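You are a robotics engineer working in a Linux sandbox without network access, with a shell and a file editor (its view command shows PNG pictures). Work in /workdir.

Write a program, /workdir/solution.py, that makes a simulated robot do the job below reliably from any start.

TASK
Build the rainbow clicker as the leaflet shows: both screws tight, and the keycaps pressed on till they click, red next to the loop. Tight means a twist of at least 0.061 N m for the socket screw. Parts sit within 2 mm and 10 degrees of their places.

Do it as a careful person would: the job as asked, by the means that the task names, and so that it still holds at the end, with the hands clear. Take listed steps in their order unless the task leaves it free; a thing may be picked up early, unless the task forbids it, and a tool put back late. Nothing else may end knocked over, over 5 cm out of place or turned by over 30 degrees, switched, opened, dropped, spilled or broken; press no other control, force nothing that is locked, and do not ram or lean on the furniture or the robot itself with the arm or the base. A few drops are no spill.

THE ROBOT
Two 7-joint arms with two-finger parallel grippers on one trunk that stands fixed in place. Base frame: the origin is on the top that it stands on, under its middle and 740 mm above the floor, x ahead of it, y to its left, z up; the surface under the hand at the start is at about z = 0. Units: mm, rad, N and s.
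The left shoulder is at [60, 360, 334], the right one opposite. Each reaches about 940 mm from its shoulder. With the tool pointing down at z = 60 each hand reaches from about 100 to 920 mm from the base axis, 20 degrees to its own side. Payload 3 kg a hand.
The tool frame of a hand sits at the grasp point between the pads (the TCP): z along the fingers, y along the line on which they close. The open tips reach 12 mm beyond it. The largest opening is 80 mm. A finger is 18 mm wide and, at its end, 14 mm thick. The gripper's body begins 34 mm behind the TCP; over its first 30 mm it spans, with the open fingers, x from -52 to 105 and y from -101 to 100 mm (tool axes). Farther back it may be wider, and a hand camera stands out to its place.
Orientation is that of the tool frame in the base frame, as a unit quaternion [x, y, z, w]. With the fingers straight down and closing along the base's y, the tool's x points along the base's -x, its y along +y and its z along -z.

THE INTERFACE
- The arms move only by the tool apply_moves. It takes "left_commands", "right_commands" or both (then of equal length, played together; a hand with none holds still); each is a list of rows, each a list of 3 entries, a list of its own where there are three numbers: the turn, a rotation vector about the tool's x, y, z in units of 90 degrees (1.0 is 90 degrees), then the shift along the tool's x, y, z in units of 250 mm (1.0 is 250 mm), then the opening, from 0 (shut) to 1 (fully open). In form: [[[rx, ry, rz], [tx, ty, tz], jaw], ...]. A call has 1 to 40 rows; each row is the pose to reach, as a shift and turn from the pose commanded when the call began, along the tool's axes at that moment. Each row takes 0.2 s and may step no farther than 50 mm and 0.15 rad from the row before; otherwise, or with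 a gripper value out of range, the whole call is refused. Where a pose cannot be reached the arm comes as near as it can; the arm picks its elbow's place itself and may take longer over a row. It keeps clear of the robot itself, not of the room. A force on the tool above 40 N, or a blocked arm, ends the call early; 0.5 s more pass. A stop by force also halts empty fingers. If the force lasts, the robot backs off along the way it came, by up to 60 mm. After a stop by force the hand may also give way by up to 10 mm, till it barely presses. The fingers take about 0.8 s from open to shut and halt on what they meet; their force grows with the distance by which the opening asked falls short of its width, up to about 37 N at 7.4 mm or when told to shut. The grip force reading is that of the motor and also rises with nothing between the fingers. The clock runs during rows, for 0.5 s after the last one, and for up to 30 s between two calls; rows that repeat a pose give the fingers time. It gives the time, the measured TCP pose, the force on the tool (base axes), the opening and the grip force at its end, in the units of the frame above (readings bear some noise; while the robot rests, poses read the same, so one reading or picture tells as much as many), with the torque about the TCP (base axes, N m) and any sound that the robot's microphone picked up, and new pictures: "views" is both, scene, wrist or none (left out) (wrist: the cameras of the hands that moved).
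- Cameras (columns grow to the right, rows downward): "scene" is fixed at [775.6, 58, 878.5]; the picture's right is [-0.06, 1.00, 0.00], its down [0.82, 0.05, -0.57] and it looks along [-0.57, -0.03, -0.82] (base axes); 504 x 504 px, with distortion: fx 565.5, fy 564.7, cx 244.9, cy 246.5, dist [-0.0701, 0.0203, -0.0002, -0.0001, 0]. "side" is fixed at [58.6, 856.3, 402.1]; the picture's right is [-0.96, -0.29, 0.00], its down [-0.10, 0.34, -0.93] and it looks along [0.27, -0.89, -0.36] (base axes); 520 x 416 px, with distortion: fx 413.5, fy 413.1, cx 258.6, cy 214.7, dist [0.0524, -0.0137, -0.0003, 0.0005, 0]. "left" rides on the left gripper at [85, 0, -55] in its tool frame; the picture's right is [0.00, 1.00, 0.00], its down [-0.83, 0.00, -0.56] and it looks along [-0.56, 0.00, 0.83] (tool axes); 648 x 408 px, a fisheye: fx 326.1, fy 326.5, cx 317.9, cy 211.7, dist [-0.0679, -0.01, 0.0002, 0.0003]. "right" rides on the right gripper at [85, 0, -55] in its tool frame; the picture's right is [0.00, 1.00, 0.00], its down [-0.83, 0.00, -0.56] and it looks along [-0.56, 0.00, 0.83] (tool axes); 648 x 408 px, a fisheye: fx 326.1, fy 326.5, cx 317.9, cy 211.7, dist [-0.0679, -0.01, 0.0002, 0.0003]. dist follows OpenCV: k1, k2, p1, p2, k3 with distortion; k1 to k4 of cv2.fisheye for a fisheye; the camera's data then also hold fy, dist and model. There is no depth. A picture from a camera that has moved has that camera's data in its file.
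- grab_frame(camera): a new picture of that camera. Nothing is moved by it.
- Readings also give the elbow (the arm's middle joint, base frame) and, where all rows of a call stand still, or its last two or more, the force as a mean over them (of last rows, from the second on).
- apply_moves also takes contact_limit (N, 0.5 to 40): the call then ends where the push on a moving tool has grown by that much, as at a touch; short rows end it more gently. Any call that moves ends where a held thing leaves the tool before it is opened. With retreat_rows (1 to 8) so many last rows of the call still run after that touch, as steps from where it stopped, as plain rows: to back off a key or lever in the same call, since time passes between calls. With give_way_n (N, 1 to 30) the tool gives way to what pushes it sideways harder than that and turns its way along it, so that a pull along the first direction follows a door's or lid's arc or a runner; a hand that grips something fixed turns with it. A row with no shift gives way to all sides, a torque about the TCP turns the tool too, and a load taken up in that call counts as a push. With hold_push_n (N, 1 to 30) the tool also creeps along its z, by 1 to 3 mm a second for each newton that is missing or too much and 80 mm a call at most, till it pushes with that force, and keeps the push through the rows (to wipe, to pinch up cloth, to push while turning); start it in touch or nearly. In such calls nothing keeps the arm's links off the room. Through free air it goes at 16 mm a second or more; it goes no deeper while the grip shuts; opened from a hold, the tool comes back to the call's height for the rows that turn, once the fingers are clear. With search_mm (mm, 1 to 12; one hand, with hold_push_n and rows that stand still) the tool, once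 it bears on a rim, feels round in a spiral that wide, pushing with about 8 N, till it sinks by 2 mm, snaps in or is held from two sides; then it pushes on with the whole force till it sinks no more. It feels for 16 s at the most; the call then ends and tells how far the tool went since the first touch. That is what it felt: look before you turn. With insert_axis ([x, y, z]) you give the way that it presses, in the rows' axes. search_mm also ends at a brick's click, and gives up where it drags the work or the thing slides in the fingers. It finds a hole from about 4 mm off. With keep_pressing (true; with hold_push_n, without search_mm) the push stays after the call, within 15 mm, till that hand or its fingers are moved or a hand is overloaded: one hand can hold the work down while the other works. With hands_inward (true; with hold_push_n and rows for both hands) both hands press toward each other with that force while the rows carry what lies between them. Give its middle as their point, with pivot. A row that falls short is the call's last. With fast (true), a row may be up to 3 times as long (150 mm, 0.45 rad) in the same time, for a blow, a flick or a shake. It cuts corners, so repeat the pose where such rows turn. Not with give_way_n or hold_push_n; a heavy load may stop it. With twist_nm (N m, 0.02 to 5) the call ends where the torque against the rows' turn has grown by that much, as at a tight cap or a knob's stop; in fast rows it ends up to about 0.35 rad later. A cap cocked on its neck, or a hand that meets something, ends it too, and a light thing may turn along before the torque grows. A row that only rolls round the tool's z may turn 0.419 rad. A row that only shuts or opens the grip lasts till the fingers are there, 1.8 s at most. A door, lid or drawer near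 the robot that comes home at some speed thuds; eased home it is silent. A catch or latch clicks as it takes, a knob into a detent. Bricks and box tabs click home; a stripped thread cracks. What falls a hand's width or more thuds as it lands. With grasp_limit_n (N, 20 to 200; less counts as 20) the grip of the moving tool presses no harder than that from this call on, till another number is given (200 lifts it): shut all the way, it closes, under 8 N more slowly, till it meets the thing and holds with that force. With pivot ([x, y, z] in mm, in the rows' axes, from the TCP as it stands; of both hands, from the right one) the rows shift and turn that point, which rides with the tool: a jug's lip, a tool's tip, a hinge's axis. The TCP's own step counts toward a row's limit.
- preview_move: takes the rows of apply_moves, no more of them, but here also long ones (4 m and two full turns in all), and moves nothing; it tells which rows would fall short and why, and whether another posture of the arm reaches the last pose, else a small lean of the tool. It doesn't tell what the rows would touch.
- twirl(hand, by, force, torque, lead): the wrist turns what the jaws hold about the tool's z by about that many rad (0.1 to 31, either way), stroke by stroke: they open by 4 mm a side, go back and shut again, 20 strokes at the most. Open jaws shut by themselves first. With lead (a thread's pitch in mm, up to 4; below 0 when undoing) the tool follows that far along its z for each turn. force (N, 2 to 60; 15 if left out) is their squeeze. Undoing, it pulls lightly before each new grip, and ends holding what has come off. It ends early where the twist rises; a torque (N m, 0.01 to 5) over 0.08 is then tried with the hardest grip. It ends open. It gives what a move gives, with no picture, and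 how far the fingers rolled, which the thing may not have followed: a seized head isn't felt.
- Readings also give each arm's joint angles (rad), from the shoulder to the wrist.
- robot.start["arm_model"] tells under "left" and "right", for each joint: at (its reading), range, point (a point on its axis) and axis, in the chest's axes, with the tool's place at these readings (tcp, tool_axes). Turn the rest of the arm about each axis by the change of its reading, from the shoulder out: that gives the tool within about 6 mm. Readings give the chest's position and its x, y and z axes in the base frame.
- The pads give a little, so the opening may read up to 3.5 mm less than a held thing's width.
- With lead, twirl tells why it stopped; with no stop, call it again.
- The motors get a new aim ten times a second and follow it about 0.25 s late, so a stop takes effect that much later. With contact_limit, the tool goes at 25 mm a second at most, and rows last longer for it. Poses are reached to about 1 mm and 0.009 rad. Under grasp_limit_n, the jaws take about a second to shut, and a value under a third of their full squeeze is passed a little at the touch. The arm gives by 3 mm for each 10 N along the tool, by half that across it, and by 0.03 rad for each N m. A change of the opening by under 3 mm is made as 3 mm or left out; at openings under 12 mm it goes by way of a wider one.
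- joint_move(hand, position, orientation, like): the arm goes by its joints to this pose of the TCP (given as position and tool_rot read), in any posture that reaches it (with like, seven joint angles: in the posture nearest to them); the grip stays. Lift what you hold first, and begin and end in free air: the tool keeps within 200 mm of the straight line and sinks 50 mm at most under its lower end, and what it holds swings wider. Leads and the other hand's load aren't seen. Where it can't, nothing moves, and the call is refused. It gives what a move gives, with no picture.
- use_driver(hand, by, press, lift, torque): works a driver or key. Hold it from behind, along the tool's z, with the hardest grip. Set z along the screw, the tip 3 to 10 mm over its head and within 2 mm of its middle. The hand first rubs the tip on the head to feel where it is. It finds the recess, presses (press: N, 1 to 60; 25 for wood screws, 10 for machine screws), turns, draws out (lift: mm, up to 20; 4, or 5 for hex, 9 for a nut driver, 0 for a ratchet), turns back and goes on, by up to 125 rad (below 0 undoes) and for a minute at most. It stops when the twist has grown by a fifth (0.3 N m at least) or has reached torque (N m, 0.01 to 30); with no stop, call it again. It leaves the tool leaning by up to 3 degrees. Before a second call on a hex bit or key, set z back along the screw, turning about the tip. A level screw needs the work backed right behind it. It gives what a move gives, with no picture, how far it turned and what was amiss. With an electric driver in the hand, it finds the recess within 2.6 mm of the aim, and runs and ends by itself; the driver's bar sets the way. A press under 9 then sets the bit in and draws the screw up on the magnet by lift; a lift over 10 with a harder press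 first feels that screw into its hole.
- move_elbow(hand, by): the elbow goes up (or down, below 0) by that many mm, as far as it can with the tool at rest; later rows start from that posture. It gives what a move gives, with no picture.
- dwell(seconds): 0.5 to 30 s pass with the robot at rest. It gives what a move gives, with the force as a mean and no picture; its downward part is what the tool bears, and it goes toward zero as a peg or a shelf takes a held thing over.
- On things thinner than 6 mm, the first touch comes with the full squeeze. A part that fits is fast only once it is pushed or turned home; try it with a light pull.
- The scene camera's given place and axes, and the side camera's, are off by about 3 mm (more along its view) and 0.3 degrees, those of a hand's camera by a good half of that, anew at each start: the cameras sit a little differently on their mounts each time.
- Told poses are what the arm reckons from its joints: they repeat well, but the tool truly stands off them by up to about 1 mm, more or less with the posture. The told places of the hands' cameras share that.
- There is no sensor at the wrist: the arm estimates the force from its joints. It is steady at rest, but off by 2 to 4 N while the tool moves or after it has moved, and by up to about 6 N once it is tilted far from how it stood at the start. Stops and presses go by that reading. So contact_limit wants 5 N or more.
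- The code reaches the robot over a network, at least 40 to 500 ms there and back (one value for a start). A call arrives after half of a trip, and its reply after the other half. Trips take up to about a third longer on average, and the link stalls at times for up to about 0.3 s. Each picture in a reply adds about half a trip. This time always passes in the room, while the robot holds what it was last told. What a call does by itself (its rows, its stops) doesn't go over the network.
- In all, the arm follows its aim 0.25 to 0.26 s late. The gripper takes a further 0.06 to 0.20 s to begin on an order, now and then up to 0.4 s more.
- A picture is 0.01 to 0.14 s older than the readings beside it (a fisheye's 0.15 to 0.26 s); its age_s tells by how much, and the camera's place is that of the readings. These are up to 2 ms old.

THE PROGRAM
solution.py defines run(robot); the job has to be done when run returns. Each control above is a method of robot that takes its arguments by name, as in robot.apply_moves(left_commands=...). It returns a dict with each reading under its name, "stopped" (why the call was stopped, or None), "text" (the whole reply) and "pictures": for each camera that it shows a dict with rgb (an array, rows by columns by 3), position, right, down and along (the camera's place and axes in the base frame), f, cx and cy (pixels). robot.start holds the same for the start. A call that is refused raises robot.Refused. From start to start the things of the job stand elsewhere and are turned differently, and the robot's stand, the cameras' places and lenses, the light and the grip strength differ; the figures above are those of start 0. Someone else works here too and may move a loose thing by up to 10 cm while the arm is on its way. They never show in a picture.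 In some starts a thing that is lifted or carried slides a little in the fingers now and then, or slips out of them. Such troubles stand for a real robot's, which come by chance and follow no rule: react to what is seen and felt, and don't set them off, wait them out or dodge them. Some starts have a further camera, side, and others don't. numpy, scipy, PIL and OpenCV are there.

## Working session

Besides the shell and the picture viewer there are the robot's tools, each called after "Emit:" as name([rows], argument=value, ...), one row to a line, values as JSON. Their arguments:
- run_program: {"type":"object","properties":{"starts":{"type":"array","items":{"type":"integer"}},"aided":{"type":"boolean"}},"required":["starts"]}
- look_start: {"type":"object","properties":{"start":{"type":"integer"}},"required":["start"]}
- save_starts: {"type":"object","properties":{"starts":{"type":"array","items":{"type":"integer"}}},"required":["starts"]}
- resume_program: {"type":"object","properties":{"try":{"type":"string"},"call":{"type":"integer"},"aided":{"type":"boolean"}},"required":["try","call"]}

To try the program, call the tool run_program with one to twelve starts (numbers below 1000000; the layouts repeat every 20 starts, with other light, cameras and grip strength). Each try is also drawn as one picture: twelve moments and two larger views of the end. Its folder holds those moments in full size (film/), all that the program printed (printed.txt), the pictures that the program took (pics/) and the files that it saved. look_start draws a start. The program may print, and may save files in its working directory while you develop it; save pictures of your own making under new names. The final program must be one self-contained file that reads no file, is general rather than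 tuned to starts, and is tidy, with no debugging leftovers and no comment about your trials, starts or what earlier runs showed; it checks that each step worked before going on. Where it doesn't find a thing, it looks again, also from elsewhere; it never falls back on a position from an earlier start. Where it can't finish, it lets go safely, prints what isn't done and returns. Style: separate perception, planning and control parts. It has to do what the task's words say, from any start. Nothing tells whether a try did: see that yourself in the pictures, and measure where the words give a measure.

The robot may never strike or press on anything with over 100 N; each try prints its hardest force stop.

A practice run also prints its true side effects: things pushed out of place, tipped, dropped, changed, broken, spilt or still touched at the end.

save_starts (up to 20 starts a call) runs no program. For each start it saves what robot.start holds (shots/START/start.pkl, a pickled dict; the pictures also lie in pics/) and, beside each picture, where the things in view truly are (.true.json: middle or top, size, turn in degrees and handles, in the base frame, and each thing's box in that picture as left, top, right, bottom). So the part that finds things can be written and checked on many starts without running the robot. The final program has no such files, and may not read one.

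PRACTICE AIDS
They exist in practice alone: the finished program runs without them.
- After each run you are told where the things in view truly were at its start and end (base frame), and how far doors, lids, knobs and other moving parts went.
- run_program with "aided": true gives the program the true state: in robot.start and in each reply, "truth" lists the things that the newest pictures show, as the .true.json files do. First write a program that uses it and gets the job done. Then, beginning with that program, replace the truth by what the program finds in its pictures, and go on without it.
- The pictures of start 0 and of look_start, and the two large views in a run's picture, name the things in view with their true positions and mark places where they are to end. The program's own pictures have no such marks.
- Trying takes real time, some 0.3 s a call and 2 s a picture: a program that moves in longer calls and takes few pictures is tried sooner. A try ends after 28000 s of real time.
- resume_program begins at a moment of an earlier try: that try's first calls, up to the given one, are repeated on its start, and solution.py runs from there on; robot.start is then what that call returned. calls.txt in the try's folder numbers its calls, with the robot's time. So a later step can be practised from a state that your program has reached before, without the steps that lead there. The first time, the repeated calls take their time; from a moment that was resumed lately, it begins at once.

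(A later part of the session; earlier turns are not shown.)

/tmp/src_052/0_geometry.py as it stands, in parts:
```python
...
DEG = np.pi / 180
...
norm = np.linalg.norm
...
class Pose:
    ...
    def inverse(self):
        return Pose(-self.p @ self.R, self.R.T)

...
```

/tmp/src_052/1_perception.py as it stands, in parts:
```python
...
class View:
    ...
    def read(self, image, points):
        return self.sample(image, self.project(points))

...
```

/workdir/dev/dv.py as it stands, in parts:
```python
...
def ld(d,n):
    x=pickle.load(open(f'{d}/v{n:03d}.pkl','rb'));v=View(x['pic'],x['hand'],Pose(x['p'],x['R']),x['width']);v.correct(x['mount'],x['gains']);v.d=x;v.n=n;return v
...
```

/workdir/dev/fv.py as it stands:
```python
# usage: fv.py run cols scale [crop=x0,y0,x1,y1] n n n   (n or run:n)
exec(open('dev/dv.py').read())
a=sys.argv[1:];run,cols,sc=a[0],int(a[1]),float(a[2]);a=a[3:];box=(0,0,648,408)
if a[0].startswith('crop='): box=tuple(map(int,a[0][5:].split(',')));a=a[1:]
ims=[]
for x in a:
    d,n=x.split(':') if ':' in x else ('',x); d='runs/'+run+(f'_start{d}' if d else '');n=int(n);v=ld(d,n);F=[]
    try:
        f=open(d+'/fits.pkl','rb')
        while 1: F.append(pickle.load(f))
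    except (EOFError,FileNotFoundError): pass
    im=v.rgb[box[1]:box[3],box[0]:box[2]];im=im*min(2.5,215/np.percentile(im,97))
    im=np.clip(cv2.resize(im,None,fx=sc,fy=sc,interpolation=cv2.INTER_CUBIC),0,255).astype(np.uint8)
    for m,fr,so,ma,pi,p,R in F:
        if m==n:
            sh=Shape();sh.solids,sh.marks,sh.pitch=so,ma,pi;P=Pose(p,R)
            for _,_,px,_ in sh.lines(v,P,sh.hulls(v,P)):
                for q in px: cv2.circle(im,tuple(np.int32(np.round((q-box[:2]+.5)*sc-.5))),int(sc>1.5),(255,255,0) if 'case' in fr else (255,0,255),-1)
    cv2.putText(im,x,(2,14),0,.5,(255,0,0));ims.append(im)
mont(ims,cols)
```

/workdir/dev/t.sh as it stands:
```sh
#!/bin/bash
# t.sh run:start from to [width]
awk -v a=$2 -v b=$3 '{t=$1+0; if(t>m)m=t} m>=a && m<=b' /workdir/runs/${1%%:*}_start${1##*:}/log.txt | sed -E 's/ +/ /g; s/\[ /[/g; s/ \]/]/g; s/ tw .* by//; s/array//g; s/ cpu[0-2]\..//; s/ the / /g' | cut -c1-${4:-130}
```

```bash
cd /workdir && dev/t.sh 052:150 505 560 330; cat dev/hooks.py
```

```text
 505.1 take bring switch to its place right c-8 [247.05 19.01 38.4] y-86.1 t179.7 [0.6 0.3 0.4 2.6 -0.3 0.3 -0.3]
 505.9 fit_hold v57 d [-0.05 -0.05 -0.] [0. -0. 0.] ag0.37 es0.59 TRUE [-0.5 0.3 -0.7] y-86.0 t0
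 505.9 fit_case v57 [0.4 0.24 -0.03] ag0.82 es0.75
 509.6 press 5.9 went 6.6 to 30.73 [-0.1 -1.6 2.8] 12.6
 511.2 press 1.3 went 0.2 to 30.53 [-0.1 -1.5 5.7] 12.6
 514.3 sits v58 d [-0.53 -0.07 -0.] [0. 0. 0.4] ag0.68 es0.89 
 514.3 STEP 5 build_in switch real 521
 517.1 take see switch right c2 [386.19 8.35 57.22] y-30.0 t165.0 [0.6 0.4 0.2 2.4 -0.9 0.5 -1.]
 520.2 take see switch right c5 [388.78 35.72 64.27] y60.0 t180.0 [0.1 0.5 0.7 2.3 -0.7 0.5 -2.8]
 521.0 SETBACK found no way to take switch v60
 529.2 take get at switch right c144 [437.5 30.26 12.52] y-176.7 t180.0 [0.7 0.5 0. 2.2 -0.1 0.4 0.8]
 530.0 pick v61 d [-0.71 -0.41 0.] [0. 0. 0.1] ag0.57 es0.81 TRUE [-0.2 0.3 -0.3] y154.0 t0
 534.5 grip 14.0 [-1. 0.4 -0.1] 42.3
 542.2 take lay switch down right c15 [405.06 -104.89 21.33] y-120.0 t180.0 [0.4 0.3 0.2 2.6 -0.3 0.2 -0.2] cpu4.1
 545.5 press 4 went 4.1 to 11.73 [0.4 1. 0.] 14.0
 550.3 take see switch right c1 [434.29 -88.24 64.53] y-150.0 t165.0 [0.4 0.4 0.2 2.3 -0.1 0.7 0.2]
 555.0 take see switch right c5 [410.41 -56.04 71.58] y-30.0 t180.0 [0.4 0.3 0.3 2.5 -0.2 0.3 -1.7]
 557.5 take see switch right c2 [380.44 91.81 56.92] y-30.0 t165.0 [0.9 0.5 0.1 2.2 -0.6 0.6 -1.1]
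# ---- practice hooks
import pickle, time, sys, traceback
np.set_printoptions(precision=2, suppress=True, linewidth=200)
_log = open('log.txt', 'w'); _S = dict(t=0., n=0, truth=None, t0=time.time(), job=None)
def log(*a): print(f"{_S['t']:6.1f}", *[round(float(x), 2) if isinstance(x, (float, np.floating)) else x for x in a], file=_log, flush=True)
def P(p): return f"{p.p.round(2)} y{p.yaw/DEG:.1f} t{p.tilt/DEG:.1f}" if p else None
def hook(cls, name):
    def deco(f):
        g = getattr(cls, name) if cls else globals()[name]
        w = lambda *a, **k: f(g, *a, **k)
        setattr(cls, name, w) if cls else globals().__setitem__(name, w)
    return deco
@hook(Arm, 'play')
def _(f, s, *a, **k):
    r = f(s, *a, **k); _S['t'] = s.reply['time_s']
    if (r and 'torque' not in r) or s.reply.get('heard'): log('   STOP' if r else '   HEARD', s.hand, r and r.split('hand): ')[-1].split('; the comm')[0], s.reply.get('heard'), s.reading('contact_force'), s.width)
    return r
@hook(Arm, 'look')
def _(f, s):
    if _S['t'] - _S.get('begun', 1e9) > 900: raise TimeoutError
    v = f(s); v.n = _S['n']; _S['n'] += 1; v.truth = _S['truth'] = s.reply.get('truth'); w = _S['job'].world
    pickle.dump(dict(pic=v.picture, hand=s.hand, p=s.pose.p, R=s.pose.R, width=s.width, mount=s.mount, gains=s.gains, truth=v.truth, t=_S['t'],
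                     kit=w and (w.kit.p, w.kit.R), case=w and (w.case.p, w.case.R), q=s.joints, held=s.load and (s.load.kind.name, s.load.held.p, s.load.held.R)), open(f'v{v.n:03d}.pkl', 'wb'))
    return v
@hook(Arm, 'can_pass')
def _(f, s, poses):
    g = s.robot.preview_move; box = []
    class Spy:
        Refused = s.robot.Refused
        def preview_move(_, **k):
            try: box.append(g(**k))
            except Exception as e: box.append(dict(text=repr(e))); raise
            return box[-1]
    real = s.robot; s.robot = Spy()
    try: r = f(s, poses)
    finally: s.robot = real
    if not r: log('   preview no', s.hand, P(poses[-1]), len(poses[::-(len(poses) // 20 + 1)]), box[-1]['text'].split('(', 1)[-1][:90].replace('\n', ' ').replace('the arm would meet the ', ''))
    return r
@hook(Pilot, 'assume')
def _(f, s, arm, q):
    q0 = arm.joints; r = f(s, arm, q); _S['t'] = arm.reply['time_s']
    if not r or np.abs(arm.joints - q).max() > 0.2: log('   POSTURE', arm.hand, r, q0, q, arm.joints)
    return r
@hook(Pilot, 'change_posture')
def _(f, s, o, q):
    t = _S['t']; r = f(s, o, q)
    if _S['t'] > t + 1: log('   change', r, f"{_S['t'] - t:.0f}s")
    return r
@hook(Pilot, 'take')
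def _(f, s, options, what, *x):
    t = time.process_time(); o, a = f(s, options, what, *x); t = time.process_time() - t
    if not what.startswith(('see the kit', 'park', 'see the table')) or t > 3: log('  take', what, o.hand, f'c{o.cost:.0f}', P(o.poses[-1]), a.joints.round(1), f'cpu{t:.1f}')
    return o, a
@hook(Scout, '__init__')
def _(f, s, robot): f(s, robot); _S['job'] = s
_old = Setback.__init__
def _new(s, *a): _old(s, *a); log('SETBACK', *a, f"v{_S['n']-1}")
Setback.__init__ = _new
def T(kind, place):
    nm = {'switch': 'key switch', 'screw': 'socket screw', 'screwdriver': 'hex screwdriver', 'top plate': 'top plate'}.get(kind.name, 'keycap')
    ts = [t for t in _S['truth'] or [] if t['name'] == nm]
    if not ts: return ''
    t = min(ts, key=lambda t: norm(place - t['centre'])); return f"TRUE {(t['centre'] - place).round(1)} y{t['yaw']} t{t['tilt']}"
def C(kind, pose): return pose(UP * (kind.corners[:, 2].max() + kind.corners[:, 2].min()) / 2)
@hook(None, 'fit_part')
def _(f, views, kind, place, world):
    r = f(views, kind, place, world); log('  fit', kind.name, [v.n for v in views], P(r[0]), f's{r[1]:.2f}', r[2], T(kind, C(kind, r[0]))); return r
@hook(Scout, 'learn_table')
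def _(f, s):
    f(s); log('kit', P(s.world.kit), ' '.join(f'{p.kind.name[:3]}{p.place[:2].round()}{p.backing:.2f}' for p in s.world.parts))
_last = {}
@hook(None, 'align')
def _(f, views, shape, pose, *a, **k):
    r = f(views, shape, pose, *a, **k); fr = sys._getframe(2).f_code.co_name
    fr = sys._getframe(3).f_code.co_name if fr == 'refit' else fr
    if fr not in ('fit_part', 'examine', '<listcomp>', 'fit_plate', 'fit_driver', 'fit_case', 'best_near', 'screw_lean'):
        kind = next((k for k in [SWITCH, SCREW, TOP_PLATE, DRIVER] + CAPS if k.shape is shape), None)
        log('   ', fr, f'v{views[-1].n}', 'd', ((r.p - pose.p) @ views[-1].tool.levelled().R), (pose.twist_to(r)[3:] / DEG).round(1), f'ag{agreement(views, shape, r)[0]:.2f} es{edge_share(views, shape, r):.2f}', T(kind, C(kind, r)) if kind else '')
        pickle.dump((views[-1].n, fr, shape.solids, shape.marks, shape.pitch, r.p, r.R), open('fits.pkl', 'ab'))
    return r
@hook(None, 'fit_driver')
def _(f, v, e):
    r = f(v, e); log('    fit_driver', f'v{v.n}', r and ((r.p - e.p) @ v.tool.levelled().R, (e.twist_to(r)[3:] / DEG).round(1), T(DRIVER, C(DRIVER, r)))); return r
@hook(Arm, 'press')
def _(f, s, depth):
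    z = s.pose.p[2]; r = f(s, depth); log('    press', depth, 'went', z - s.pose.p[2], 'to', s.pose.p[2] - _S['job'].world.kit.p[2], s.reading('contact_force'), s.width); return r
@hook(Arm, 'grip')
def _(f, s, o):
    f(s, o)
    if o == 0: log('    grip', s.width, s.reading('contact_force'), s.reading('finger_force'))
KINDS = {k.name: k for k in [SWITCH, SCREW, TOP_PLATE, DRIVER] + CAPS}
def enc(x):
    if isinstance(x, Kind): return ('K', x.name)
    if isinstance(x, (Pose, Box, Part, World)): return ('O', type(x).__name__, {k: enc(v) for k, v in vars(x).items()})
    return [enc(v) for v in x] if isinstance(x, list) else x
def dec(x):
    if isinstance(x, tuple) and x[0] == 'K': return KINDS[x[1]]
    if isinstance(x, tuple) and x[0] == 'O': o = object.__new__(globals()[x[1]]); vars(o).update({k: dec(v) for k, v in x[2].items()}); return o
    return [dec(v) for v in x] if isinstance(x, list) else x
@hook(Job, 'attempt')
def _(f, s, step, **k):
    n = _S['step'] = _S.get('step', -1) + (getattr(step, '__name__', '') != 'make_way'); arg = getattr(step, 'args', [''])[-1]
    _S['t'] = max(a.reply['time_s'] for a in s.arms.values())
    log('STEP', n, getattr(step, 'func', step).__name__, getattr(arg, 'name', arg), f"real {time.time() - _S['t0']:.0f}")
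    if s.world: pickle.dump(dict(step=n, t=_S['t'], world=enc(s.world), loop=s.loop_side, active=s.pilot.active, arms={h: (a.mount, a.gains, a.opening, bool(a.load)) for h, a in s.arms.items()}), open(f's{n}.pkl', 'wb'))
    _S['begun'] = _S['t']
    try: return f(s, step, **k)
    except Exception as e:
        log('GIVEUP', repr(e)); _S['begun'] = 1e9; _S['bad'] = _S.get('bad', 0) + 1; print('GIVEUP', n)
        if not isinstance(e, (Setback, TimeoutError)): log(traceback.format_exc())
        if _S['bad'] > 2: raise SystemExit
        for _ in range(3):
            with suppress(Setback):
                s.recover(None)
                if s.loaded: s.put_down(s.loaded)
                break
RESUME = None
@hook(Job, 'steps')
def _(f, s):
    steps = list(f(s))
    if RESUME:
        d = pickle.loads(RESUME[0]); s.world = dec(d['world']); s.loop_side = d['loop']; s.surveys = 1; _S['step'] = d['step'] - 1
        pl = Planner(s.chains, s.world); s.handling, s.pilot = Handling(pl), Pilot(s.arms, pl, d['active'])
        for h, (m, g, o, l) in d['arms'].items():
            a = s.arms[h]; a.mount, a.gains, a.opening = m, g, o; a.load = next(p for p in s.world.parts if p.held) if l else None
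        steps = (steps[:1] + steps[2:])[d["step"]:RESUME[1]]
    return steps
@hook(None, 'run')
def _(f, robot):
    try: f(robot)
    except BaseException as e: log(traceback.format_exc()); print('CRASH', repr(e)[:150])
@hook(Scout, 'feel_case')
def _(f, s, hand):
    r = f(s, hand); log('  felt', hand, r, 'case z', s.world.case.p[2]); return r
@hook(None, 'loop_side')
def _(f, views, case):
    log('  loop', [round(edge_share(views, LOOP, case @ Pose([111 * side, 0, 0])), 2) for side in (-1, 1)]); return f(views, case)
@hook(Arm, 'spin')
def _(f, s, tip, angles, **k):
    c = _S['job'].world.case; a = c.inverse(s.pose(tip)); F = s.reading('contact_force'); y = s.pose; t = s.reading('torque')[2]
    r = f(s, tip, angles, **k)
    if 'twist_nm' in k: log('    spin', a.round(1), F[2], '->', c.inverse(s.pose(tip)).round(1), s.reading('contact_force').round(), 'tw', t, s.reading('torque')[2], 'by', s.turned_from(y), 'STOP' * r)
    return r
@hook(Job, 'measure_tip')
def _(f, s, arm, *a):
    h = arm.load.held; f(s, arm, *a); log('    tip', h.p, '->', arm.load.held.p)
@hook(Arm, 'raise_elbow')
def _(f, s):
    q = s.joints; f(s); log('   elbow', q, s.joints)
@hook(Arm, 'press_till_click')
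def _(f, s):
    f(s); log('    click', s.clicked, 'at', s.pose.p[2] - _S['job'].world.kit.p[2])
@hook(Arm, 'feel_round')
def _(f, s):
    p = s.pose.p; f(s); log('    feel_round', s.pose.p - p, s.reading('contact_force'))
@hook(None, 'screw_lean')
def _(f, vs, c, seat):
    r = f(vs, c, seat); log('    screw_lean', [v.n for v in vs], r, T(SCREW, c(seat.p + UP * 8.4))); return r
@hook(None, 'fit_case')
def _(f, views, shape, e, *a):
    r = f(views, shape, e, *a); log('    fit_case', f'v{views[-1].n}', r and (e.twist_to(r)[[0, 1, 5]] / [1, 1, DEG]), r and f'ag{agreement(views, shape, r)[0]:.2f} es{edge_share(views, shape, r):.2f}')
    if r: pickle.dump((views[-1].n, 'measure_case', shape.solids, shape.marks, shape.pitch, r.p, r.R), open('fits.pkl', 'ab'))
    return r
```

```bash
cd /workdir && sed -n 1,200p src/4_planning.py
```

```text
# ======================================================================================
# Planning: the model of the room
# ======================================================================================

BASE = Pose()
SWITCH_FRAMES = lattice([-155, -200, -245], [10, 65], [0])
SCREW_STANDS = lattice([-155, -205], [130], [0])
LITTER, LOW_AIR, OPEN_AIR, SHOULDER_ROOM = 14.0, 130.0, 300.0, 146.0
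SIDE = {"left": 1, "right": -1}
OTHER = {"left": "right", "right": "left"}


class Boxes:
    """Several boxes, laid out for quick distance checks."""

    def __init__(self, boxes):
        self.p, self.R = np.array([b.pose.p for b in boxes]), np.array([b.pose.R for b in boxes])
        self.half, self.margin = np.array([b.half for b in boxes]), np.array([b.margin for b in boxes])

    def distances(self, points):
        local = np.einsum("nmi,mij->nmj", points[:, None] - self.p, self.R)
        return norm(np.maximum(np.abs(local) - self.half, 0), axis=2) - self.margin

    def gap(self, body, frame, most=20.0):
        """The least room between these boxes and those of a body in a frame; below 0 if they overlap."""
        centres = frame(body.p)
        near = self.distances(centres) - (norm(body.half, axis=1) + body.margin)[:, None] < most
        theirs, mine = np.nonzero(near)
        if not len(mine):
            return most
        pairs = [(centres[theirs], frame.R @ body.R[theirs], body.half[theirs]),
                 (self.p[mine], self.R[mine], self.half[mine])]
        nearest = [centres[theirs]]
        for p, R, half in pairs[::-1] * 2:
            local = np.clip(np.einsum("ni,nij->nj", nearest[-1] - p, R), -half, half)
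            nearest.append(p + np.einsum("nij,nj->ni", R, local))
        first, second = (R.transpose(0, 2, 1) for _, R, _ in pairs)
        axes = unit(np.hstack([first, second, (nearest[-1] - nearest[-2])[:, None],
                               cross(first[:, :, None], second[:, None]).reshape(-1, 9, 3)]) + 1e-7)
        apart = np.abs(np.einsum("nki,ni->nk", axes, pairs[0][0] - pairs[1][0]))
        for _, R, half in pairs:
            apart -= (np.abs(axes @ R) * half[:, None]).sum(2)
        return min(most, (apart.max(1) - body.margin[theirs] - self.margin[mine]).min())


class World:
    """What is known to stand where."""

    def __init__(self, kit, leaflet, cloths):
        self.kit, self.first_kit, self.case, self.parts = kit, kit, kit.shifted(UP * CASE_HEIGHT), []
        self.table = kit.p[2] - MAT_THICKNESS
        self.base_plates = [Box(BASE, (-104, 262 * side, -20), (155, 458 * side, 0)) for side in (-1, 1)]
        stand = (0, -LEAFLET_WIDTH / 2, 0), (150, LEAFLET_WIDTH / 2, LEAFLET_HEIGHT)
        self.cloths, self.sheet, self.scenery = cloths, Box(leaflet, *stand, -4), cloths + [Box(leaflet, *stand, 6)]
        self.robot = [Box(BASE, (-22, -22, -20), (22, 22, 25), 32), Box(BASE, (-120, -25, 40), (68, 25, 107), 6),
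                      Box(Pose(UP * 107, leaning(np.pi, 17 * DEG)), (0, 0, 0), (0, 0, 700), 26)]
        for side in (-1, 1):
            self.robot += [Box(BASE, (60, 360 * side, 0), (60, 360 * side, 340), 68),
                           Box(BASE, (-95, 265 * side, 0), (60, 455 * side, 40))]
        self.move_kit(kit)

    def move_kit(self, kit):
        """Puts the mat, with all that is on it, somewhere else."""
        for part in self.parts:
            if self.floors[1].distance(part.pose.p) < 16:
                part.pose = kit @ self.kit.inverse @ part.pose
        self.kit, self.holder = kit, kit @ Pose(HOLDER_PLACE)
        self.floors = [Box(BASE, (-2000, -2000, -500), (2000, 2000, self.table)), Box(kit, *MAT)]
        self.fixtures = ([Box(kit, at - (11, 11, 0), at + (11, 11, 2.5), 0.5) for at in SWITCH_FRAMES]
                         + [Box(kit, at - (5, 5, 0), at + (5, 5, 9), 1.4) for at in SCREW_STANDS]
                         + [Box(kit, (x - 4, 65, 0), (x + 4, 115, 9), 0.5) for x in (-52, 52)]
                         + [Box(kit, (x - 8, -10, 0), (x + 8, 10, CASE_HEIGHT)) for x in (-112, 112)]
                         + [Box(kit, (-255, -58, -1), (-165, -38, 0)), Box(kit, (-64, -25, 0), (64, 25, 9), 0.5),
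                            Box(self.holder, (-11, -11, 0), (11, 11, HOLDER_HEIGHT), 1)])

    def move_case(self, case):
        """Takes note of a new measurement of the case; if that is well off, the mat has slid."""
        if apart(case, self.kit) > 3:
            self.move_kit(case.shifted(-UP * CASE_HEIGHT))
        self.case = case
        for part in self.parts:
            if part.seat:
                part.pose = case @ part.seat

    def make_room(self, place):
        """Draws the boxes round the cloths, which are generous, back from a place where a part is seen to lie."""
        for box in self.cloths:
            local = box.pose.inverse(place)[:2]
            overlaps = box.half[:2] + 15 - np.abs(local)
            axis = overlaps.argmin()
            cut = np.clip(overlaps[axis], 0, box.half[axis]) / 2 * np.eye(3)[axis]
            box.pose, box.half = box.pose @ Pose(-np.sign(local[axis]) * cut), box.half - cut

    @property
    def drift(self):
        """How far the mat's middle or the screwdriver's holder is from where it first was."""
        points = [np.mean(MAT, 0), HOLDER_PLACE]
        return norm(self.kit(points) - self.first_kit(points), axis=1).max()

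    @property
    def surface(self):
        """How far the top of the clicker's body, as built so far, lies above that of the case."""
        return PLATE_SEAT * len(self.seated(TOP_PLATE))

    @property
    def body(self):
        return Box(self.case, (-104, -19, -CASE_HEIGHT), (104, 19, self.surface))

    def loose(self, kind):
        return [part for part in self.parts if part.kind is kind and part.seat is None and part.held is None]

    def seated(self, kind, x=None):
        return [part for part in self.parts if part.kind is kind and part.seat and x in (None, part.seat.p[0])]

    def neighbours(self, part):
        """The other small loose parts that lie close to a part."""
        return [other for kind in STOCK for other in self.loose(kind)
                if other is not part and norm(other.place - part.place) < 55]

    def beyond_mat(self):
        """The small parts that lie on the table just beyond the mat's far edge."""
        (left, _, bottom), (right, far, _) = MAT
        strip = Box(self.kit, (left, far, bottom), (right, far + 40, 30))
        return [part for kind in STOCK for part in self.loose(kind) if strip.distance(part.place) < 1]

    def floor(self, points):
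        """The height of the table, the mat, the clicker or the loose top plate at some places."""
        height = np.full(np.shape(points)[:-1], self.table)
        plates = [TOP_PLATE.boxes(plate.pose)[0] for plate in self.loose(TOP_PLATE) if plate.measured]
        for box in [*self.floors[1:], self.body, *plates]:
            over = (np.abs(box.pose.inverse(points))[..., :2] < box.half[:2]).all(-1)
            height = np.where(over, np.maximum(height, box.pose.p[2] + box.half[2]), height)
        return height

    def blinds(self, kind, paint, tight=False):
        """Boxes round the known things that could be taken for a part by this paint; if tight, none round the cloths."""
        boxes = self.robot + ([self.sheet] if tight else self.scenery)
        if paint not in PAINTS:
            boxes += self.fixtures + ([] if self.surface else [self.body])
        alike = next((group for group in LOOKALIKES if paint in group), [paint])
        for part in self.parts:
            if part.held or (part.kind is TOP_PLATE and (tight or part.seat)):
                continue
            if part.seat or (part.kind is not kind and (part.kind.width > kind.width or kind is DRIVER)):
                solids = zip(part.kind.boxes(part.pose, 1 if part.measured else 3), part.kind.shape.solids)
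                boxes += [box for box, (own, _) in solids if own in alike or paint not in PAINTS]
        return boxes

    def swallows(self, kind, pose):
        corners = pose(kind.middle + 0.85 * (kind.corners - kind.middle))
        return (corners[:, 2] < self.floor(corners) - 0.5).any()

    def bears(self, kind, pose, floor):
        """Whether a part can lie in this pose on a floor of that height."""
        return abs(self.floor(pose(kind.middle)) - floor) < 0.1 and not self.swallows(kind, pose)

    def props(self, kind, pose):
        """Whether a part in this pose touches two things that could hold it up."""
        others = [part for part in self.parts if part.kind is kind and norm(part.place - pose(kind.middle)) < 8]
        body = Boxes(kind.boxes(BASE))
        near = [box for box in self.floors + self.obstacles(others) if box.distance(pose(kind.corners)).min() < 20]
        return sum(Boxes([box]).gap(body, pose) < 1.5 for box in near) >= 2 and not self.swallows(kind, pose)

    def uneven(self, place):
        """Whether there is a step or a fixture near a place that a part could lean on."""
        heights = self.floor(place + ring(16, 0))
        return np.ptp(heights) > 1.5 or any(box.distance(place) < 16 for box in self.fixtures + self.scenery)

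    def obstacles(self, but=()):
        """Boxes round all that stands on the table. A screwdriver not seen elsewhere is taken to be at home."""
        boxes = self.scenery + self.robot + self.fixtures + [self.body]
        if not any(part.kind is DRIVER and (part.held or part.measured) for part in [*self.parts, *but]):
            boxes += DRIVER.boxes(self.holder, 4)
        for part in self.parts:
            if part.held is None and part not in but:
                boxes += part.kind.boxes(part.pose, 0.3 if part.seat else 1 if part.measured else 4)
        return boxes

    def hidden(self, eye, points, boxes=None):
        return np.any([box.hides(eye, points) for box in boxes or self.scenery + self.robot], 0)


# ======================================================================================
# Planning: arms and routes
# ======================================================================================

# The middles of the camera and of the palm's ends and centre.
HAND_POINTS = np.array([(77, 0, -76), (0, -58, -76), (0, 0, -76), (0, 58, -76)])
# Short and long moves of the shoulder and the elbow in all directions.
JOINT_STEPS = np.vstack([size * unit(lattice(*[(-1, 0, 1)] * 4, [0], [0], [0])) for size in (0.12, 0.3, 0.6, 1.0)])


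class Chain:
    """The joints of one arm."""

    def __init__(self, model, chest):
        self.zero = np.array(model["at"])
        self.low, self.high = np.array(model["range"]).T
        self.points, self.axes = chest(model["point"]), unit(model["axis"] @ chest.R.T)
        self.tool = chest @ Pose(model["tcp"], turn(turn_vector(np.transpose(model["tool_axes"]))))
```

```bash
cd /workdir && sed -n 200,500p src/4_planning.py
```

```text
        self.tool = chest @ Pose(model["tcp"], turn(turn_vector(np.transpose(model["tool_axes"]))))

    def forward(self, joints):
        """The tool's pose, and a point and the direction of each joint's axis."""
        R, p, points, axes = np.eye(3), np.zeros(3), [], []
        for point, axis, angle in zip(self.points, self.axes, joints - self.zero):
            points.append(R @ point + p)
            axes.append(R @ axis)
            R = R @ turn(axis * angle)
            p = points[-1] - R @ point
        return Pose(p, R) @ self.tool, np.array(points), np.array(axes)

    def spare(self, joints):
        """How far the joint that is nearest to a limit stands from it."""
        return np.minimum(joints - self.low, self.high - joints).min()

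    def height(self, joints):
        """How high the hand is, or the room that the wrist needs below it."""
        tool, points, _ = self.forward(joints)
        return min(tool.p[2], points[4, 2] - 160)

    def fold_gap(self, joints):
        """How far the wrist and the hand are from where the robot stops them short of their own shoulder."""
        tool, points, axes = self.forward(joints)
        wrist = [tool(-240 * UP), points[4] + 57 * axes[5], points[4] - 57 * axes[5]]
        offsets = np.vstack([*wrist, tool(HAND_POINTS)]) - points[1]
        return norm(offsets - np.outer(np.clip(offsets @ axes[1], -83, 83), axes[1]), axis=1).min() - 120

    def strain(self, joints):
        """How awkward a posture is: a twisted or straight wrist, a stretched or folded arm, a joint near its limit."""
        return (25 * ramp(abs(joints[4]), 0.6, 1.6) + 12 * ramp(abs(joints[5]), 0.4, 0.1) + 4 * abs(joints[2])
                + 30 * ramp(joints[3], 2.1, 0.8) + 40 * ramp(self.fold_gap(joints), 30, 0)
                + np.interp(self.spare(joints), (0.03, 0.12, 0.3), (45, 6, 0)))

    def swivel(self, joints):
        """How far the elbow stands out of the upright plane through the shoulder and the wrist."""
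        _, points, _ = self.forward(joints)
        return abs((points[3] - points[0]) @ unit(cross(UP, points[4] - points[0])))

    def solve(self, target, joints, steps=8, easing=0):
        """Joints near the given ones that reach the target, or None.

        In the first `easing` steps the elbow also moves to keep joints off their limits.
        """
        for step in range(steps):
            tool, points, axes = self.forward(joints)
            error = np.r_[(target.p - tool.p) / 300, cv2.Rodrigues(target.R @ tool.R.T)[0][:, 0]]
            if step >= easing and norm(error) < 2e-3:
                return joints
            jacobian = np.vstack([cross(axes, tool.p - points).T / 300, axes.T])
            inverse = jacobian.T @ np.linalg.inv(jacobian @ jacobian.T + 1e-3 * np.eye(6))
            change = inverse @ error
            if step < easing:
                wish = ramp(joints - self.low, 0.5, 0) - ramp(self.high - joints, 0.5, 0)
                wish[2] -= 0.3 * joints[2]
                change += 0.4 * (wish - inverse @ (jacobian @ wish))
            joints = np.clip(joints + change / max(1, norm(change) / 0.6), self.low, self.high)
        return None

    def follow(self, poses, joints):
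        """The joints along a run of close poses, or None if one of them comes to a limit."""
        track, least = [], min(0.03, self.spare(joints) - 0.02)
        for pose in poses:
            reached = self.solve(pose, joints)
            if reached is None or self.spare(reached) < least or np.abs(reached - joints).max() > 0.6:
                return None
            track.append(joints := reached)
        return track

    def postures(self, target):
        """Ways to reach a pose: with the wrist behind the hand and, near the shoulder, beyond it."""
        out = target([0, 0, -207]) - self.points[0]
        if norm(out) > 805:
            return
        aim = np.arctan2(out[1], out[0]) * np.sign(self.axes[0, 2])
        wrists = [(0.0, 0.6)] + ([(2.5, -0.3), (-2.5, -0.3), (1.4, 0.3), (-1.4, 0.3)] if norm(out[:2]) < 320 else [])
        for roll, bend in wrists:
            seed = np.array([aim, 0.2, 0.0, 2.5, roll, bend, -0.8])
            tool, _, axes = self.forward(seed)
            spin = turn_vector(target.R @ tool.R.T @ turn(swing(target.R[:, 2], tool.R[:, 2])))
            seed[6] += spin @ target.R[:, 2] * (axes[6] @ tool.R[:, 2])
            joints = self.solve(target, seed, steps=24, easing=16)
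            if joints is not None and self.spare(joints) > 0.04:
                yield joints

    def balls(self, joints):
        """Centres and radii of balls that cover the arm from the hand to the shoulder."""
        tool, points, _ = self.forward(joints)
        centres = np.vstack([tool([[0, 0, -135], [0, 0, -205]]), np.linspace(points[4], points[3], 6),
                             np.linspace(points[2], points[1], 4)])
        return centres, np.r_[55, 60, 65, [75] * 9]


@lru_cache(maxsize=None)
def hand_body(opening, kind=None, held=None):
    """The boxes of a hand, and of the part that it holds, in the tool's frame."""
    camera = Pose(CAMERA_PLACE, turn([0, -34 * DEG, 0]))
    return Boxes(finger_boxes(BASE, opening) + (kind.boxes(held) if kind else []) + [
        palm_box(BASE), Box(BASE, (-32, -101, -110), (32, 101, -60), 1),
        Box(BASE, (-52, -25, -79), (-27, 25, -45), 0.5), Box(BASE, (20, -12, -100), (88, 12, -68), 1),
        Box(camera, (-8, -14, -25), (19.5, 14, -3), 1)])


@lru_cache(maxsize=None)
def hand_outline(opening):
    """The outermost points of the fingers, the camera, the palm and the block behind it."""
    return np.vstack([box.points() for box in finger_boxes(BASE, opening)] + [
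        lattice([109], [-12, 0, 12], [-69]), lattice([96], [-12, 0, 12], [-50]),
        lattice([-11, 11], [-100, 100], [-38, -104]), lattice([-22, 22], np.linspace(-93, 93, 9), [-48, -104]),
        lattice([-52], [-18, 18], [-45, -100, -151])])


def from_base(points):
    """The level way from the axis of the nearer arm's base to some points."""
    return (points - np.where(points[..., 1:2] > 0, [65.7, 353.6, 0], [65.7, -353.6, 0])) * [1, 1, 0]


def base_gap(tool, opening=24):
    """How far a hand is from where the robot stops it short of an arm's base."""
    points = tool(hand_outline(round(opening)))
    radii = np.interp(points[:, 2], (22, 33, 146, 160, 200), (83, 97, 97, 88, 78))
    return (norm(from_base(points), axis=1) - radii).min()


def between(start, end, long_way=False, reach=45.0, twist=0.14):
    """Close poses from one tool pose up to another. The long way turns round the other way."""
    leans = [swing(-UP, pose.R[:, 2]) for pose in (start, end)]
    first, last = (turn(-lean) @ pose.R for lean, pose in zip(leans, (start, end)))
    yaw = Pose(R=last @ first.T).yaw
    yaw -= long_way * np.copysign(2 * np.pi, yaw)
    count = int(max(norm(end.p - start.p) / reach, (abs(yaw) + norm(leans[1] - leans[0])) / twist)) + 1
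    return [Pose(start.p + (end.p - start.p) * share,
                 turn(leans[0] + (leans[1] - leans[0]) * share) @ turn(UP * yaw * share) @ first)
            for share in np.arange(1, count + 1) / count]


def raised(pose, height):
    return pose.shifted(UP * max(0.0, height - pose.p[2]))


def inward(pose, way):
    """A pose moved toward the middle of the table, by that much at most."""
    shift = ([400, 0, 0] - pose.p) * [1, 1, 0]
    return pose.shifted(shift * min(1, way / (norm(shift) + 1e-9)))


def parking(hand):
    return Pose([380, 540 * SIDE[hand], 430], tool_axes(0))


@dataclass(eq=False)
class Option:
    """One way to do something: a hand goes to the first of the poses, then on through the others."""
    cost: float
    hand: str
    poses: list
    opening: float = None


@dataclass(eq=False)
class Route:
    """Legs of close poses, then postures that the arm goes to by its joints."""
    legs: list
    postures: tuple = ()


class Planner:
    """Finds ways for one arm through the world while the other is parked."""

    def __init__(self, chains, world):
        self.chains, self.world = chains, world
        self.parked, self.usual = {}, {hand: next(chain.postures(parking(hand))) for hand, chain in chains.items()}
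        for hand, chain in chains.items():
            centres, radii = chain.balls(self.usual[hand])
            self.parked[hand] = [Box(BASE, c, c, r) for c, r in zip(centres, [*radii[:-1], SHOULDER_ROOM])]
            self.parked[hand] += [Box(BASE, centres[-1], centres[-1] - UP * 180, 84),
                                  Box(parking(hand), (-52, -101, -110), (113, 101, 12), 10)]

    def room(self, hand, but=(), litter=0.0):
        """What is in a hand's way, with the floors raised by the height of `litter` that nobody has seen."""
        floors = [box.moved(Pose(UP * litter)) for box in self.world.floors]
        return Boxes(floors + self.world.obstacles(but) + self.parked[OTHER[hand]])

    def track(self, hand, poses, joints, room, leeway=0.0):
        """The joints along a run of close poses, if the arm's links get through it freely."""
        track = min(map(base_gap, poses)) > min(0, base_gap(poses[0])) - 1 and self.chains[hand].follow(poses, joints)
        if track and all(self.link_gap(hand, step, room) >= leeway for step in track):
            return track
        return None

    def link_gap(self, hand, joints, room):
        centres, radii = self.chains[hand].balls(joints)
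        return min(self.chains[hand].fold_gap(joints), *(room.distances(centres[:7]).min(1) - radii[:7]))

    @staticmethod
    def clears(poses, ends, body, room):
        """Whether a hand keeps its distance along some poses. Near the ends, as much as it has there will do."""
        ends = [(end.p, room.gap(body, end) - 0.5) for end in ends]
        return all(room.gap(body, pose, 10) >= min(10, *(gap + 0.1 * norm(pose.p - end) for end, gap in ends))
                   for pose in poses)

    @staticmethod
    def onward(poses):
        return [poses[0]] + [p for a, b in zip(poses, poses[1:]) for p in between(a, b, twist=0.3)]

    def postures(self, hand, poses):
        """The postures from which an arm can go through the poses."""
        if min(map(base_gap, poses)) < 1.5:
            return
        room = self.room(hand)
        for joints in self.chains[hand].postures(poses[0]):
            if self.track(hand, self.onward(poses), joints, room) is not None:
                yield joints

    def detours(self, hand, start, goal):
        """Corners of ways from the start to the goal, lowest first."""
        yield []
        lowest = max(start.p[2], goal.p[2])
        heights = [lowest + 1] + [h for h in (100, 160, 240, 340, 430) if h > lowest + 20]
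        for height in heights:
            yield [raised(start, height), raised(goal, height)]
        for height in [h for h in heights if h > 150]:
            ends = [raised(inward(pose, 100), height) for pose in (start, goal)]
            yield ends
            for axes in (goal.R, start.R, tool_axes(0)):
                yield [ends[0], Pose([400, 100 * SIDE[hand], height], axes), ends[1]]

    def trace(self, hand, stops, joints, body, room, long_way=False, posture=None):
        """The legs between some stops and the joints at the last, if the arm gets there freely and near a posture."""
        spans = [(a, b, long_way and index == max(0, len(stops) - 3))
                 for index, (a, b) in enumerate(zip(stops, stops[1:]))]
        path = stops[:1] + [pose for span in spans for pose in between(*span, twist=0.3)]
        track = self.track(hand, path, joints, room, min(0, self.link_gap(hand, joints, room)) - 3)
        if not track or (posture is not None and np.abs(track[-1] - posture)[3:].max() > 1.1):
            return None
        poses = (pose for span in spans for pose in between(*span, reach=15))
        if not self.clears(poses, (stops[0], stops[-1]), body, room):
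            return None
        return [between(*span) for span in spans], track[-1]

    def passable(self, hand, postures, body, room):
        """Whether an arm gets freely from each of some postures to the next by its joints."""
        steps = np.vstack([np.linspace(a, b, int(np.abs(b - a)[:6].max() / 0.06) + 8)
                           for a, b in zip(postures, postures[1:])])
        leeway = min(0, self.link_gap(hand, steps[0], room)) - 3
        poses = (self.chains[hand].forward(step)[0] for step in steps)
        return (self.clears(poses, [next(poses)], body, room)
                and all(self.link_gap(hand, step, room) > leeway for step in steps[::-2]))

    def routes(self, option, posture, start, joints, body):
        """Free routes to an option's first pose, from which the arm can go on through the others."""
        hand, goal = option.hand, option.poses[0]
        room = self.room(hand, litter=LITTER)
        for corners, long_way in itertools.product(self.detours(hand, start, goal), (False, True)):
            way = self.trace(hand, [start, *corners, goal], joints, body, room, long_way, posture)
            if way and self.track(hand, self.onward(option.poses), way[1], self.room(hand), -3):
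                yield Route(way[0])

    def unfolding(self, hand, joints, body, room, height):
        """Postures from a given one on that gain height and room, up to one with the hand at a height; or None."""
        chain, postures = self.chains[hand], [joints]

        def gain(posture):
            return (min(chain.height(posture), height) + 2 * min(chain.fold_gap(posture), 60)
                    - 20 * norm(posture - postures[-1]))

        while chain.height(postures[-1]) < height - 30:
            steps = sorted((step for step in postures[-1] + JOINT_STEPS if chain.spare(step) > 0.01), key=gain)[:-60:-1]
            postures.append(next((step for step in steps if self.passable(hand, [postures[-1], step], body, room)), None))
            if postures[-1] is None or len(postures) > 5:
                return None
        return postures

    def ascents(self, hand, pose, joints, body, room, air):
        """Routes up to a height. Where a straight lift falls short, the arm unfolds for the rest."""
        tops = [raised(inward(pose, way), air) for way in (0, 160)]
        lifts = [pose.shifted(UP * rise) for rise in (100, 60, 25)] + [pose @ Pose(-UP * 80), pose]
        for corner in tops + lifts:
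            way = self.trace(hand, [pose, corner], joints, body, room)
            for height in (air, 1.4 * air) if way else ():
                postures = self.unfolding(hand, way[1], body, room, height)
                if postures:
                    yield Route(way[0], postures)

    def changes(self, option, posture, start, joints, body):
        """Routes that rise into the air and come down in the posture for the option's first pose; with a load, low.

        Near the shoulder the wrist has no room to turn over, so these also lead by way of the parking place.
        """
        hand = option.hand
        room, loaded = self.room(hand, litter=LITTER), any(part.held for part in self.world.parts)
        for air in [LOW_AIR] * loaded + [OPEN_AIR]:
            detours = [[]] + [[self.usual[hand]]] * (air == OPEN_AIR)
            falls = list(itertools.islice(self.ascents(hand, option.poses[0], posture, body, room, air), 4))
            for rise in self.ascents(hand, start, joints, body, room, air) if falls else ():
                for detour, fall in itertools.product(detours, falls):
                    if self.passable(hand, [rise.postures[-1], *detour, fall.postures[-1]], body, room):
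                        yield Route(rise.legs, rise.postures[1:] + detour + fall.postures[::-1])
                        break
```

```bash
cd /workdir && python dev/fv.py 052 2 1.0 150:61 150:62 150:63 150:64
```

```text
(no output)
```

View /workdir/pics/a.png

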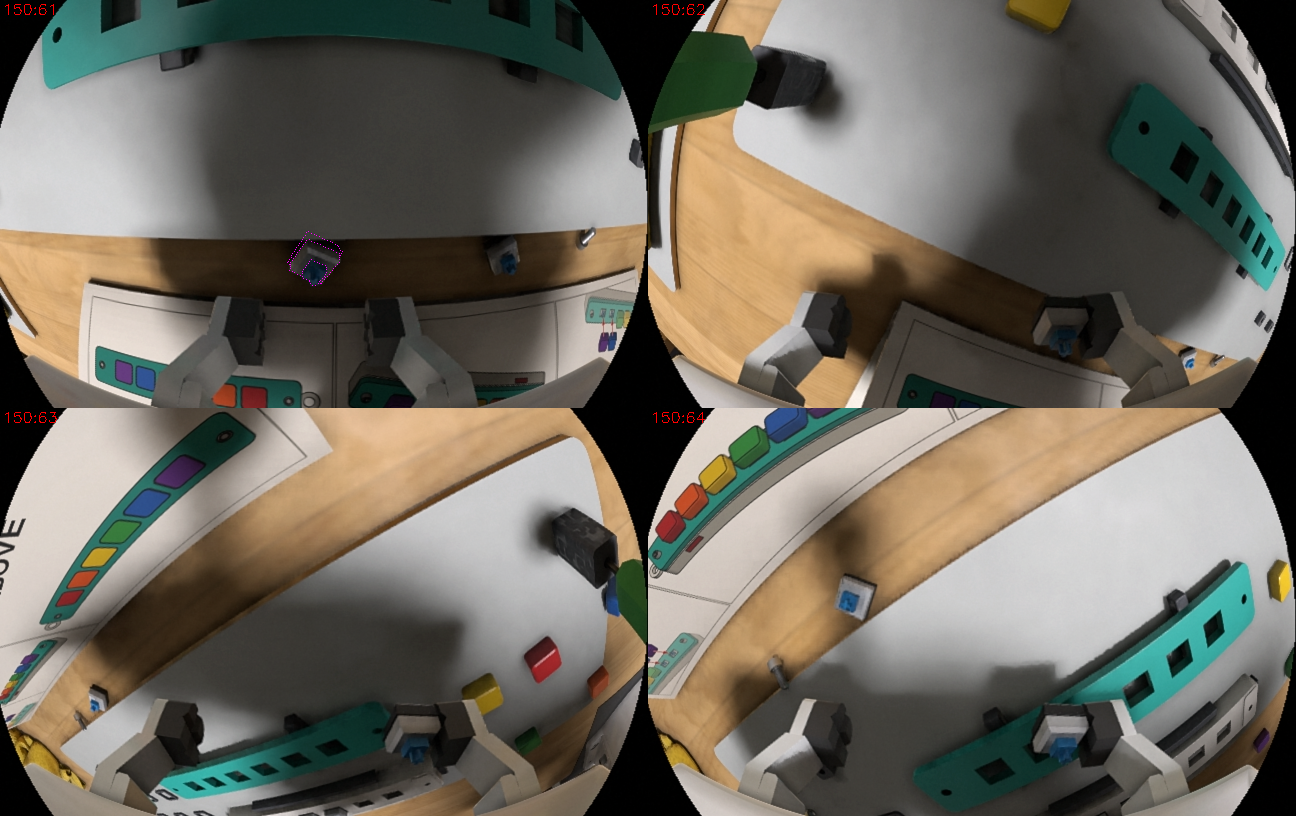

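```bash
cd /workdir && python dev/fv.py 052 3 4.0 crop=370,275,470,365 150:62 150:64 150:72 && cat > /tmp/a.py <<'E'
exec(open('dev/off.py').read())
import glob
d=glob.glob('runs/052_start150')[0]
for n in range(61,110):
    v=ld(d,n); ts=[t for t in v.d['truth'] or [] if t['name']=='key switch']
    if not ts: continue
    t=min(ts,key=lambda t: norm(v.tool.p-t['centre']))
    print(n,v.hand,round(v.d['t']),v.tool.inverse(np.array(t['centre'])).round(1),t['tilt'],round(v.tool.tilt/DEG),round(v.d['width']))
E
python /tmp/a.py; dev/t.sh 052:150 560 700 200 | cut -c1-170
```

```text
61 right 530 [-0.6  0.4 35.3] 0 180 33
62 right 551 [ 0.9 31.8  2.8] 15 165 80
63 right 556 [ 0.1 31.5  2.2] 1 180 80
64 right 558 [ 0.2 32.1  2.5] 15 165 80
65 right 564 [ 0.6 31.6  2.5] 1 180 80
66 left 580 [ 2.4  2.1 36.8] 0 180 34
67 left 600 [20.1 -0.2 55.6] 0 165 80
68 left 605 [ 20.  -44.3  55.2] 0 180 80
69 left 608 [-0.3 -0.4 35.3] 0 180 28
70 left 618 [-0.1 -0.9  9.6] 1 180 13
71 left 630 [ 0.3  0.6 37.1] 0 180 22
72 right 646 [ 0.3 32.1  2.9] 29 150 80
73 right 653 [ 0.7 31.1  3. ] 16 165 80
74 right 659 [ 0.5 32.1  2.4] 15 165 80
75 right 663 [ 0.6 31.   3.1] 3 180 80
76 right 667 [ 0.1 32.1  3.2] 15 165 80
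77 right 670 [ 0.1 31.7  3. ] 15 165 80
78 right 674 [-0.2 31.7  3.3] 30 150 80
79 right 678 [ 0.3 31.7  3.2] 16 165 80
80 left 686 [ 129.5 -248.2  296.1] 0 120 80
81 left 692 [-152.  -149.   -60.2] 0 120 80
82 right 701 [ 0. 32.  3.] 30 150 80
83 right 706 [ 0.4 31.7  2.3] 16 165 80
84 right 710 [ 0.1 32.   2.5] 34 146 80
85 right 712 [ 0.1 32.1  2.9] 42 138 80
86 right 714 [ 0.2 31.2  2.4] 47 132 80
87 right 717 [ 0.1 32.3  3. ] 32 148 80
88 left 725 [  18.9 -303.2  323.6] 0 146 80
89 left 727 [-123.8 -204.2  218.2] 0 138 80
90 left 729 [-151.3  -51.8  193.9] 0 132 80
91 left 732 [ 32.  -14.9 327.4] 0 148 80
92 right 741 [ 0.4 31.8  2.3] 2 180 80
93 right 744 [-0.3 31.2  2.4] 15 165 80
94 right 747 [-0.  31.3  2.8] 15 165 80
95 right 749 [ 0.5 31.3  3. ] 15 165 80
96 right 753 [-0.1 31.7  3.6] 15 165 80
97 right 759 [-0.1 31.6  3.1] 3 180 80
98 right 762 [ 0.3 31.4  3.1] 15 165 80
99 right 766 [ 0.5 31.2  2.9] 3 180 80
100 left 779 [ 117.4 -228.4  276.8] 0 120 80
101 left 784 [-102.4 -153.5 -108.6] 0 120 80
102 right 793 [-0.1 31.9  3.1] 15 165 80
103 right 796 [-0.1 31.8  2.9] 2 180 80
104 right 800 [-0.2 31.3  2.8] 34 146 80
105 right 802 [ 0.8 31.9  2.5] 42 138 80
106 right 804 [ 0.8 31.9  2.8] 48 132 80
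107 right 806 [ 0.5 32.   2.5] 32 148 80
108 left 815 [ -53.2 -305.9  279.9] 0 146 80
109 left 817 [-159.5 -176.7  183.7] 0 138 80
 562.8 take see switch right c5 [403.03 74.18 63.97] y120.0 t180.0 [1.3 0.5 -0.4 2.2 0.4 0.5 1.7]
 563.6 fit switch [64, 65] [432.77 114.1 -0.03] y37.8 t0.0 s0.68 True TRUE [0.2 -0.1 -0.3] y127.0 t0
 563.6 SETBACK found no way to take switch v65
 579.7 take get at switch left c144 [432.77 114.1 12.52] y-172.2 t180.0 [0. 0.4 0.5 2.5 -0.6 0.3 1.2]
 580.5 pick v66 d [-0.42 -0.49 -0.] [0. 0. -0.] ag0.64 es0.84 TRUE [-0.1 -0.6 -0.3] y127.0 t0
 585.5 grip 19.4 [0.8 -0.9 -0.8] 42.3
 591.9 take lay switch down left c13 [389.74 135. 21.01] y180.0 t180.0 [-0. 0.3 0.5 2.7 -0.6 0.2 1.1] cpu4.1
 595.3 press 4 went 4.3 to 12.23 [-0.4 0.2 1.1] 19.4
 599.3 take see switch left c1 [423.6 134.21 65.12] y180.0 t165.0 [-0.3 0.4 0.8 2.5 -0.3 0.6 0.7]
 604.0 take see switch left c5 [395.23 85.24 72.17] y30.0 t180.0 [-0.5 0.5 1. 2.5 -1. 0.6 -1.2]
 604.8 fit switch [67, 68] [390.04 134.09 7.97] y29.8 t0.0 s0.69 True TRUE [-0. -0.1 -0.3] y119.0 t0
 607.1 take take switch left c0 [390.04 134.09 27.37] y29.8 t180.0 [-0.6 0.5 1. 2.6 -1.1 0.5 -1.2]
 607.9 pick v69 d [-0.26 -0.05 0.] [-0. -0. -1.] ag0.72 es0.81 TRUE [0.2 0.1 -0.3] y119.0 t0
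 613.5 grip 12.6 [0.5 -1. -1.] 42.3
 617.1 take bring switch to its place left c-6 [249.04 -7.32 37.9] y93.8 t179.9 [0. 0.4 0.9 2.6 -0.9 0.4 0.3]
 617.9 fit_hold v70 d [0.13 -0.08 -0.] [-0. -0. -0.] ag0.53 es0.80 TRUE [-0.9 -0.2 0.] y-176.0 t1
 617.9 fit_case v70 [-0.43 0.55 -0.03] ag0.56 es0.79
 624.8 press 5.2 went 4.9 to 31.23 [1.3 0.1 -0.9] 12.6
 626.6 press 2.3 went 1.3 to 29.93 [1. 0.6 1.4] 12.6
 630.2 sits v71 d [-0.9 -0.44 -0.] [-0. 0. -1.1] ag0.60 es0.74 
 630.2 STEP 6 build_in switch real 651
 644.7 take see switch right c0 [440.82 -194.41 54.6] y150.0 t150.0 [-0.2 0.4 0.5 2.4 0.3 0.8 0.6]
 652.6 take see switch right c41 [363.15 -113.29 111.05] y60.0 t165.0 [-0. 0.1 0.7 2.6 -0.3 0.7 -3.3]
 657.6 take see switch right c2 [473. -278.45 56.92] y-90.0 t165.0 [-0.3 0.3 0.5 2.5 -0.9 0.6 -0.6]
 662.2 take see switch right c19 [524. -312. 107.97] y-0.0 t180.0 [-0.9 0.3 0.9 2.5 -0.5 0.5 -2.7]
 666.2 take see switch right c2 [585. -278.45 56.92] y-90.0 t165.0 [-0.2 0.5 0.4 2.2 -0.8 0.7 -0.8]
 669.0 take see switch right c19 [525.67 -247.53 106.15] y-150.0 t165.0 [-0.2 0.3 0.4 2.3 -0.3 0.8 -0.]
 669.8 fit switch [76, 77] [527.42 -303.26 8.76] y-77.1 t100.0 s-0.09 True TRUE [-16.4 74.3 95.9] y-158.0 t15
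 673.8 take see switch right c16 [416.37 -371.85 97.71] y-150.0 t150.0 [-0.3 0.2 0.4 2.5 -0.4 0.9 -0.2]
 676.8 take see switch right c41 [441. -425.42 103.05] y-90.0 t165.0 [-0.6 0.1 0.4 2.7 0.5 0.5 -2.2]
 685.7 take see switch left c19 [187.37 499.65 63.67] y-120.0 t120.0 [-0.7 0.3 -0.2 2.7 0.2 1.2 -0.]
 691.4 take see switch left c44 [205.26 289.86 130.44] y150.0 t120.0 [-0. 0. 0.5 2.8 -0. 1.4 0.]
 692.2 fit switch [80, 81] [151.81 429.47 11.78] y-93.8 t123.0 s0.13 True TRUE [89.7 -340.3 21.3] y94.0 t0
```

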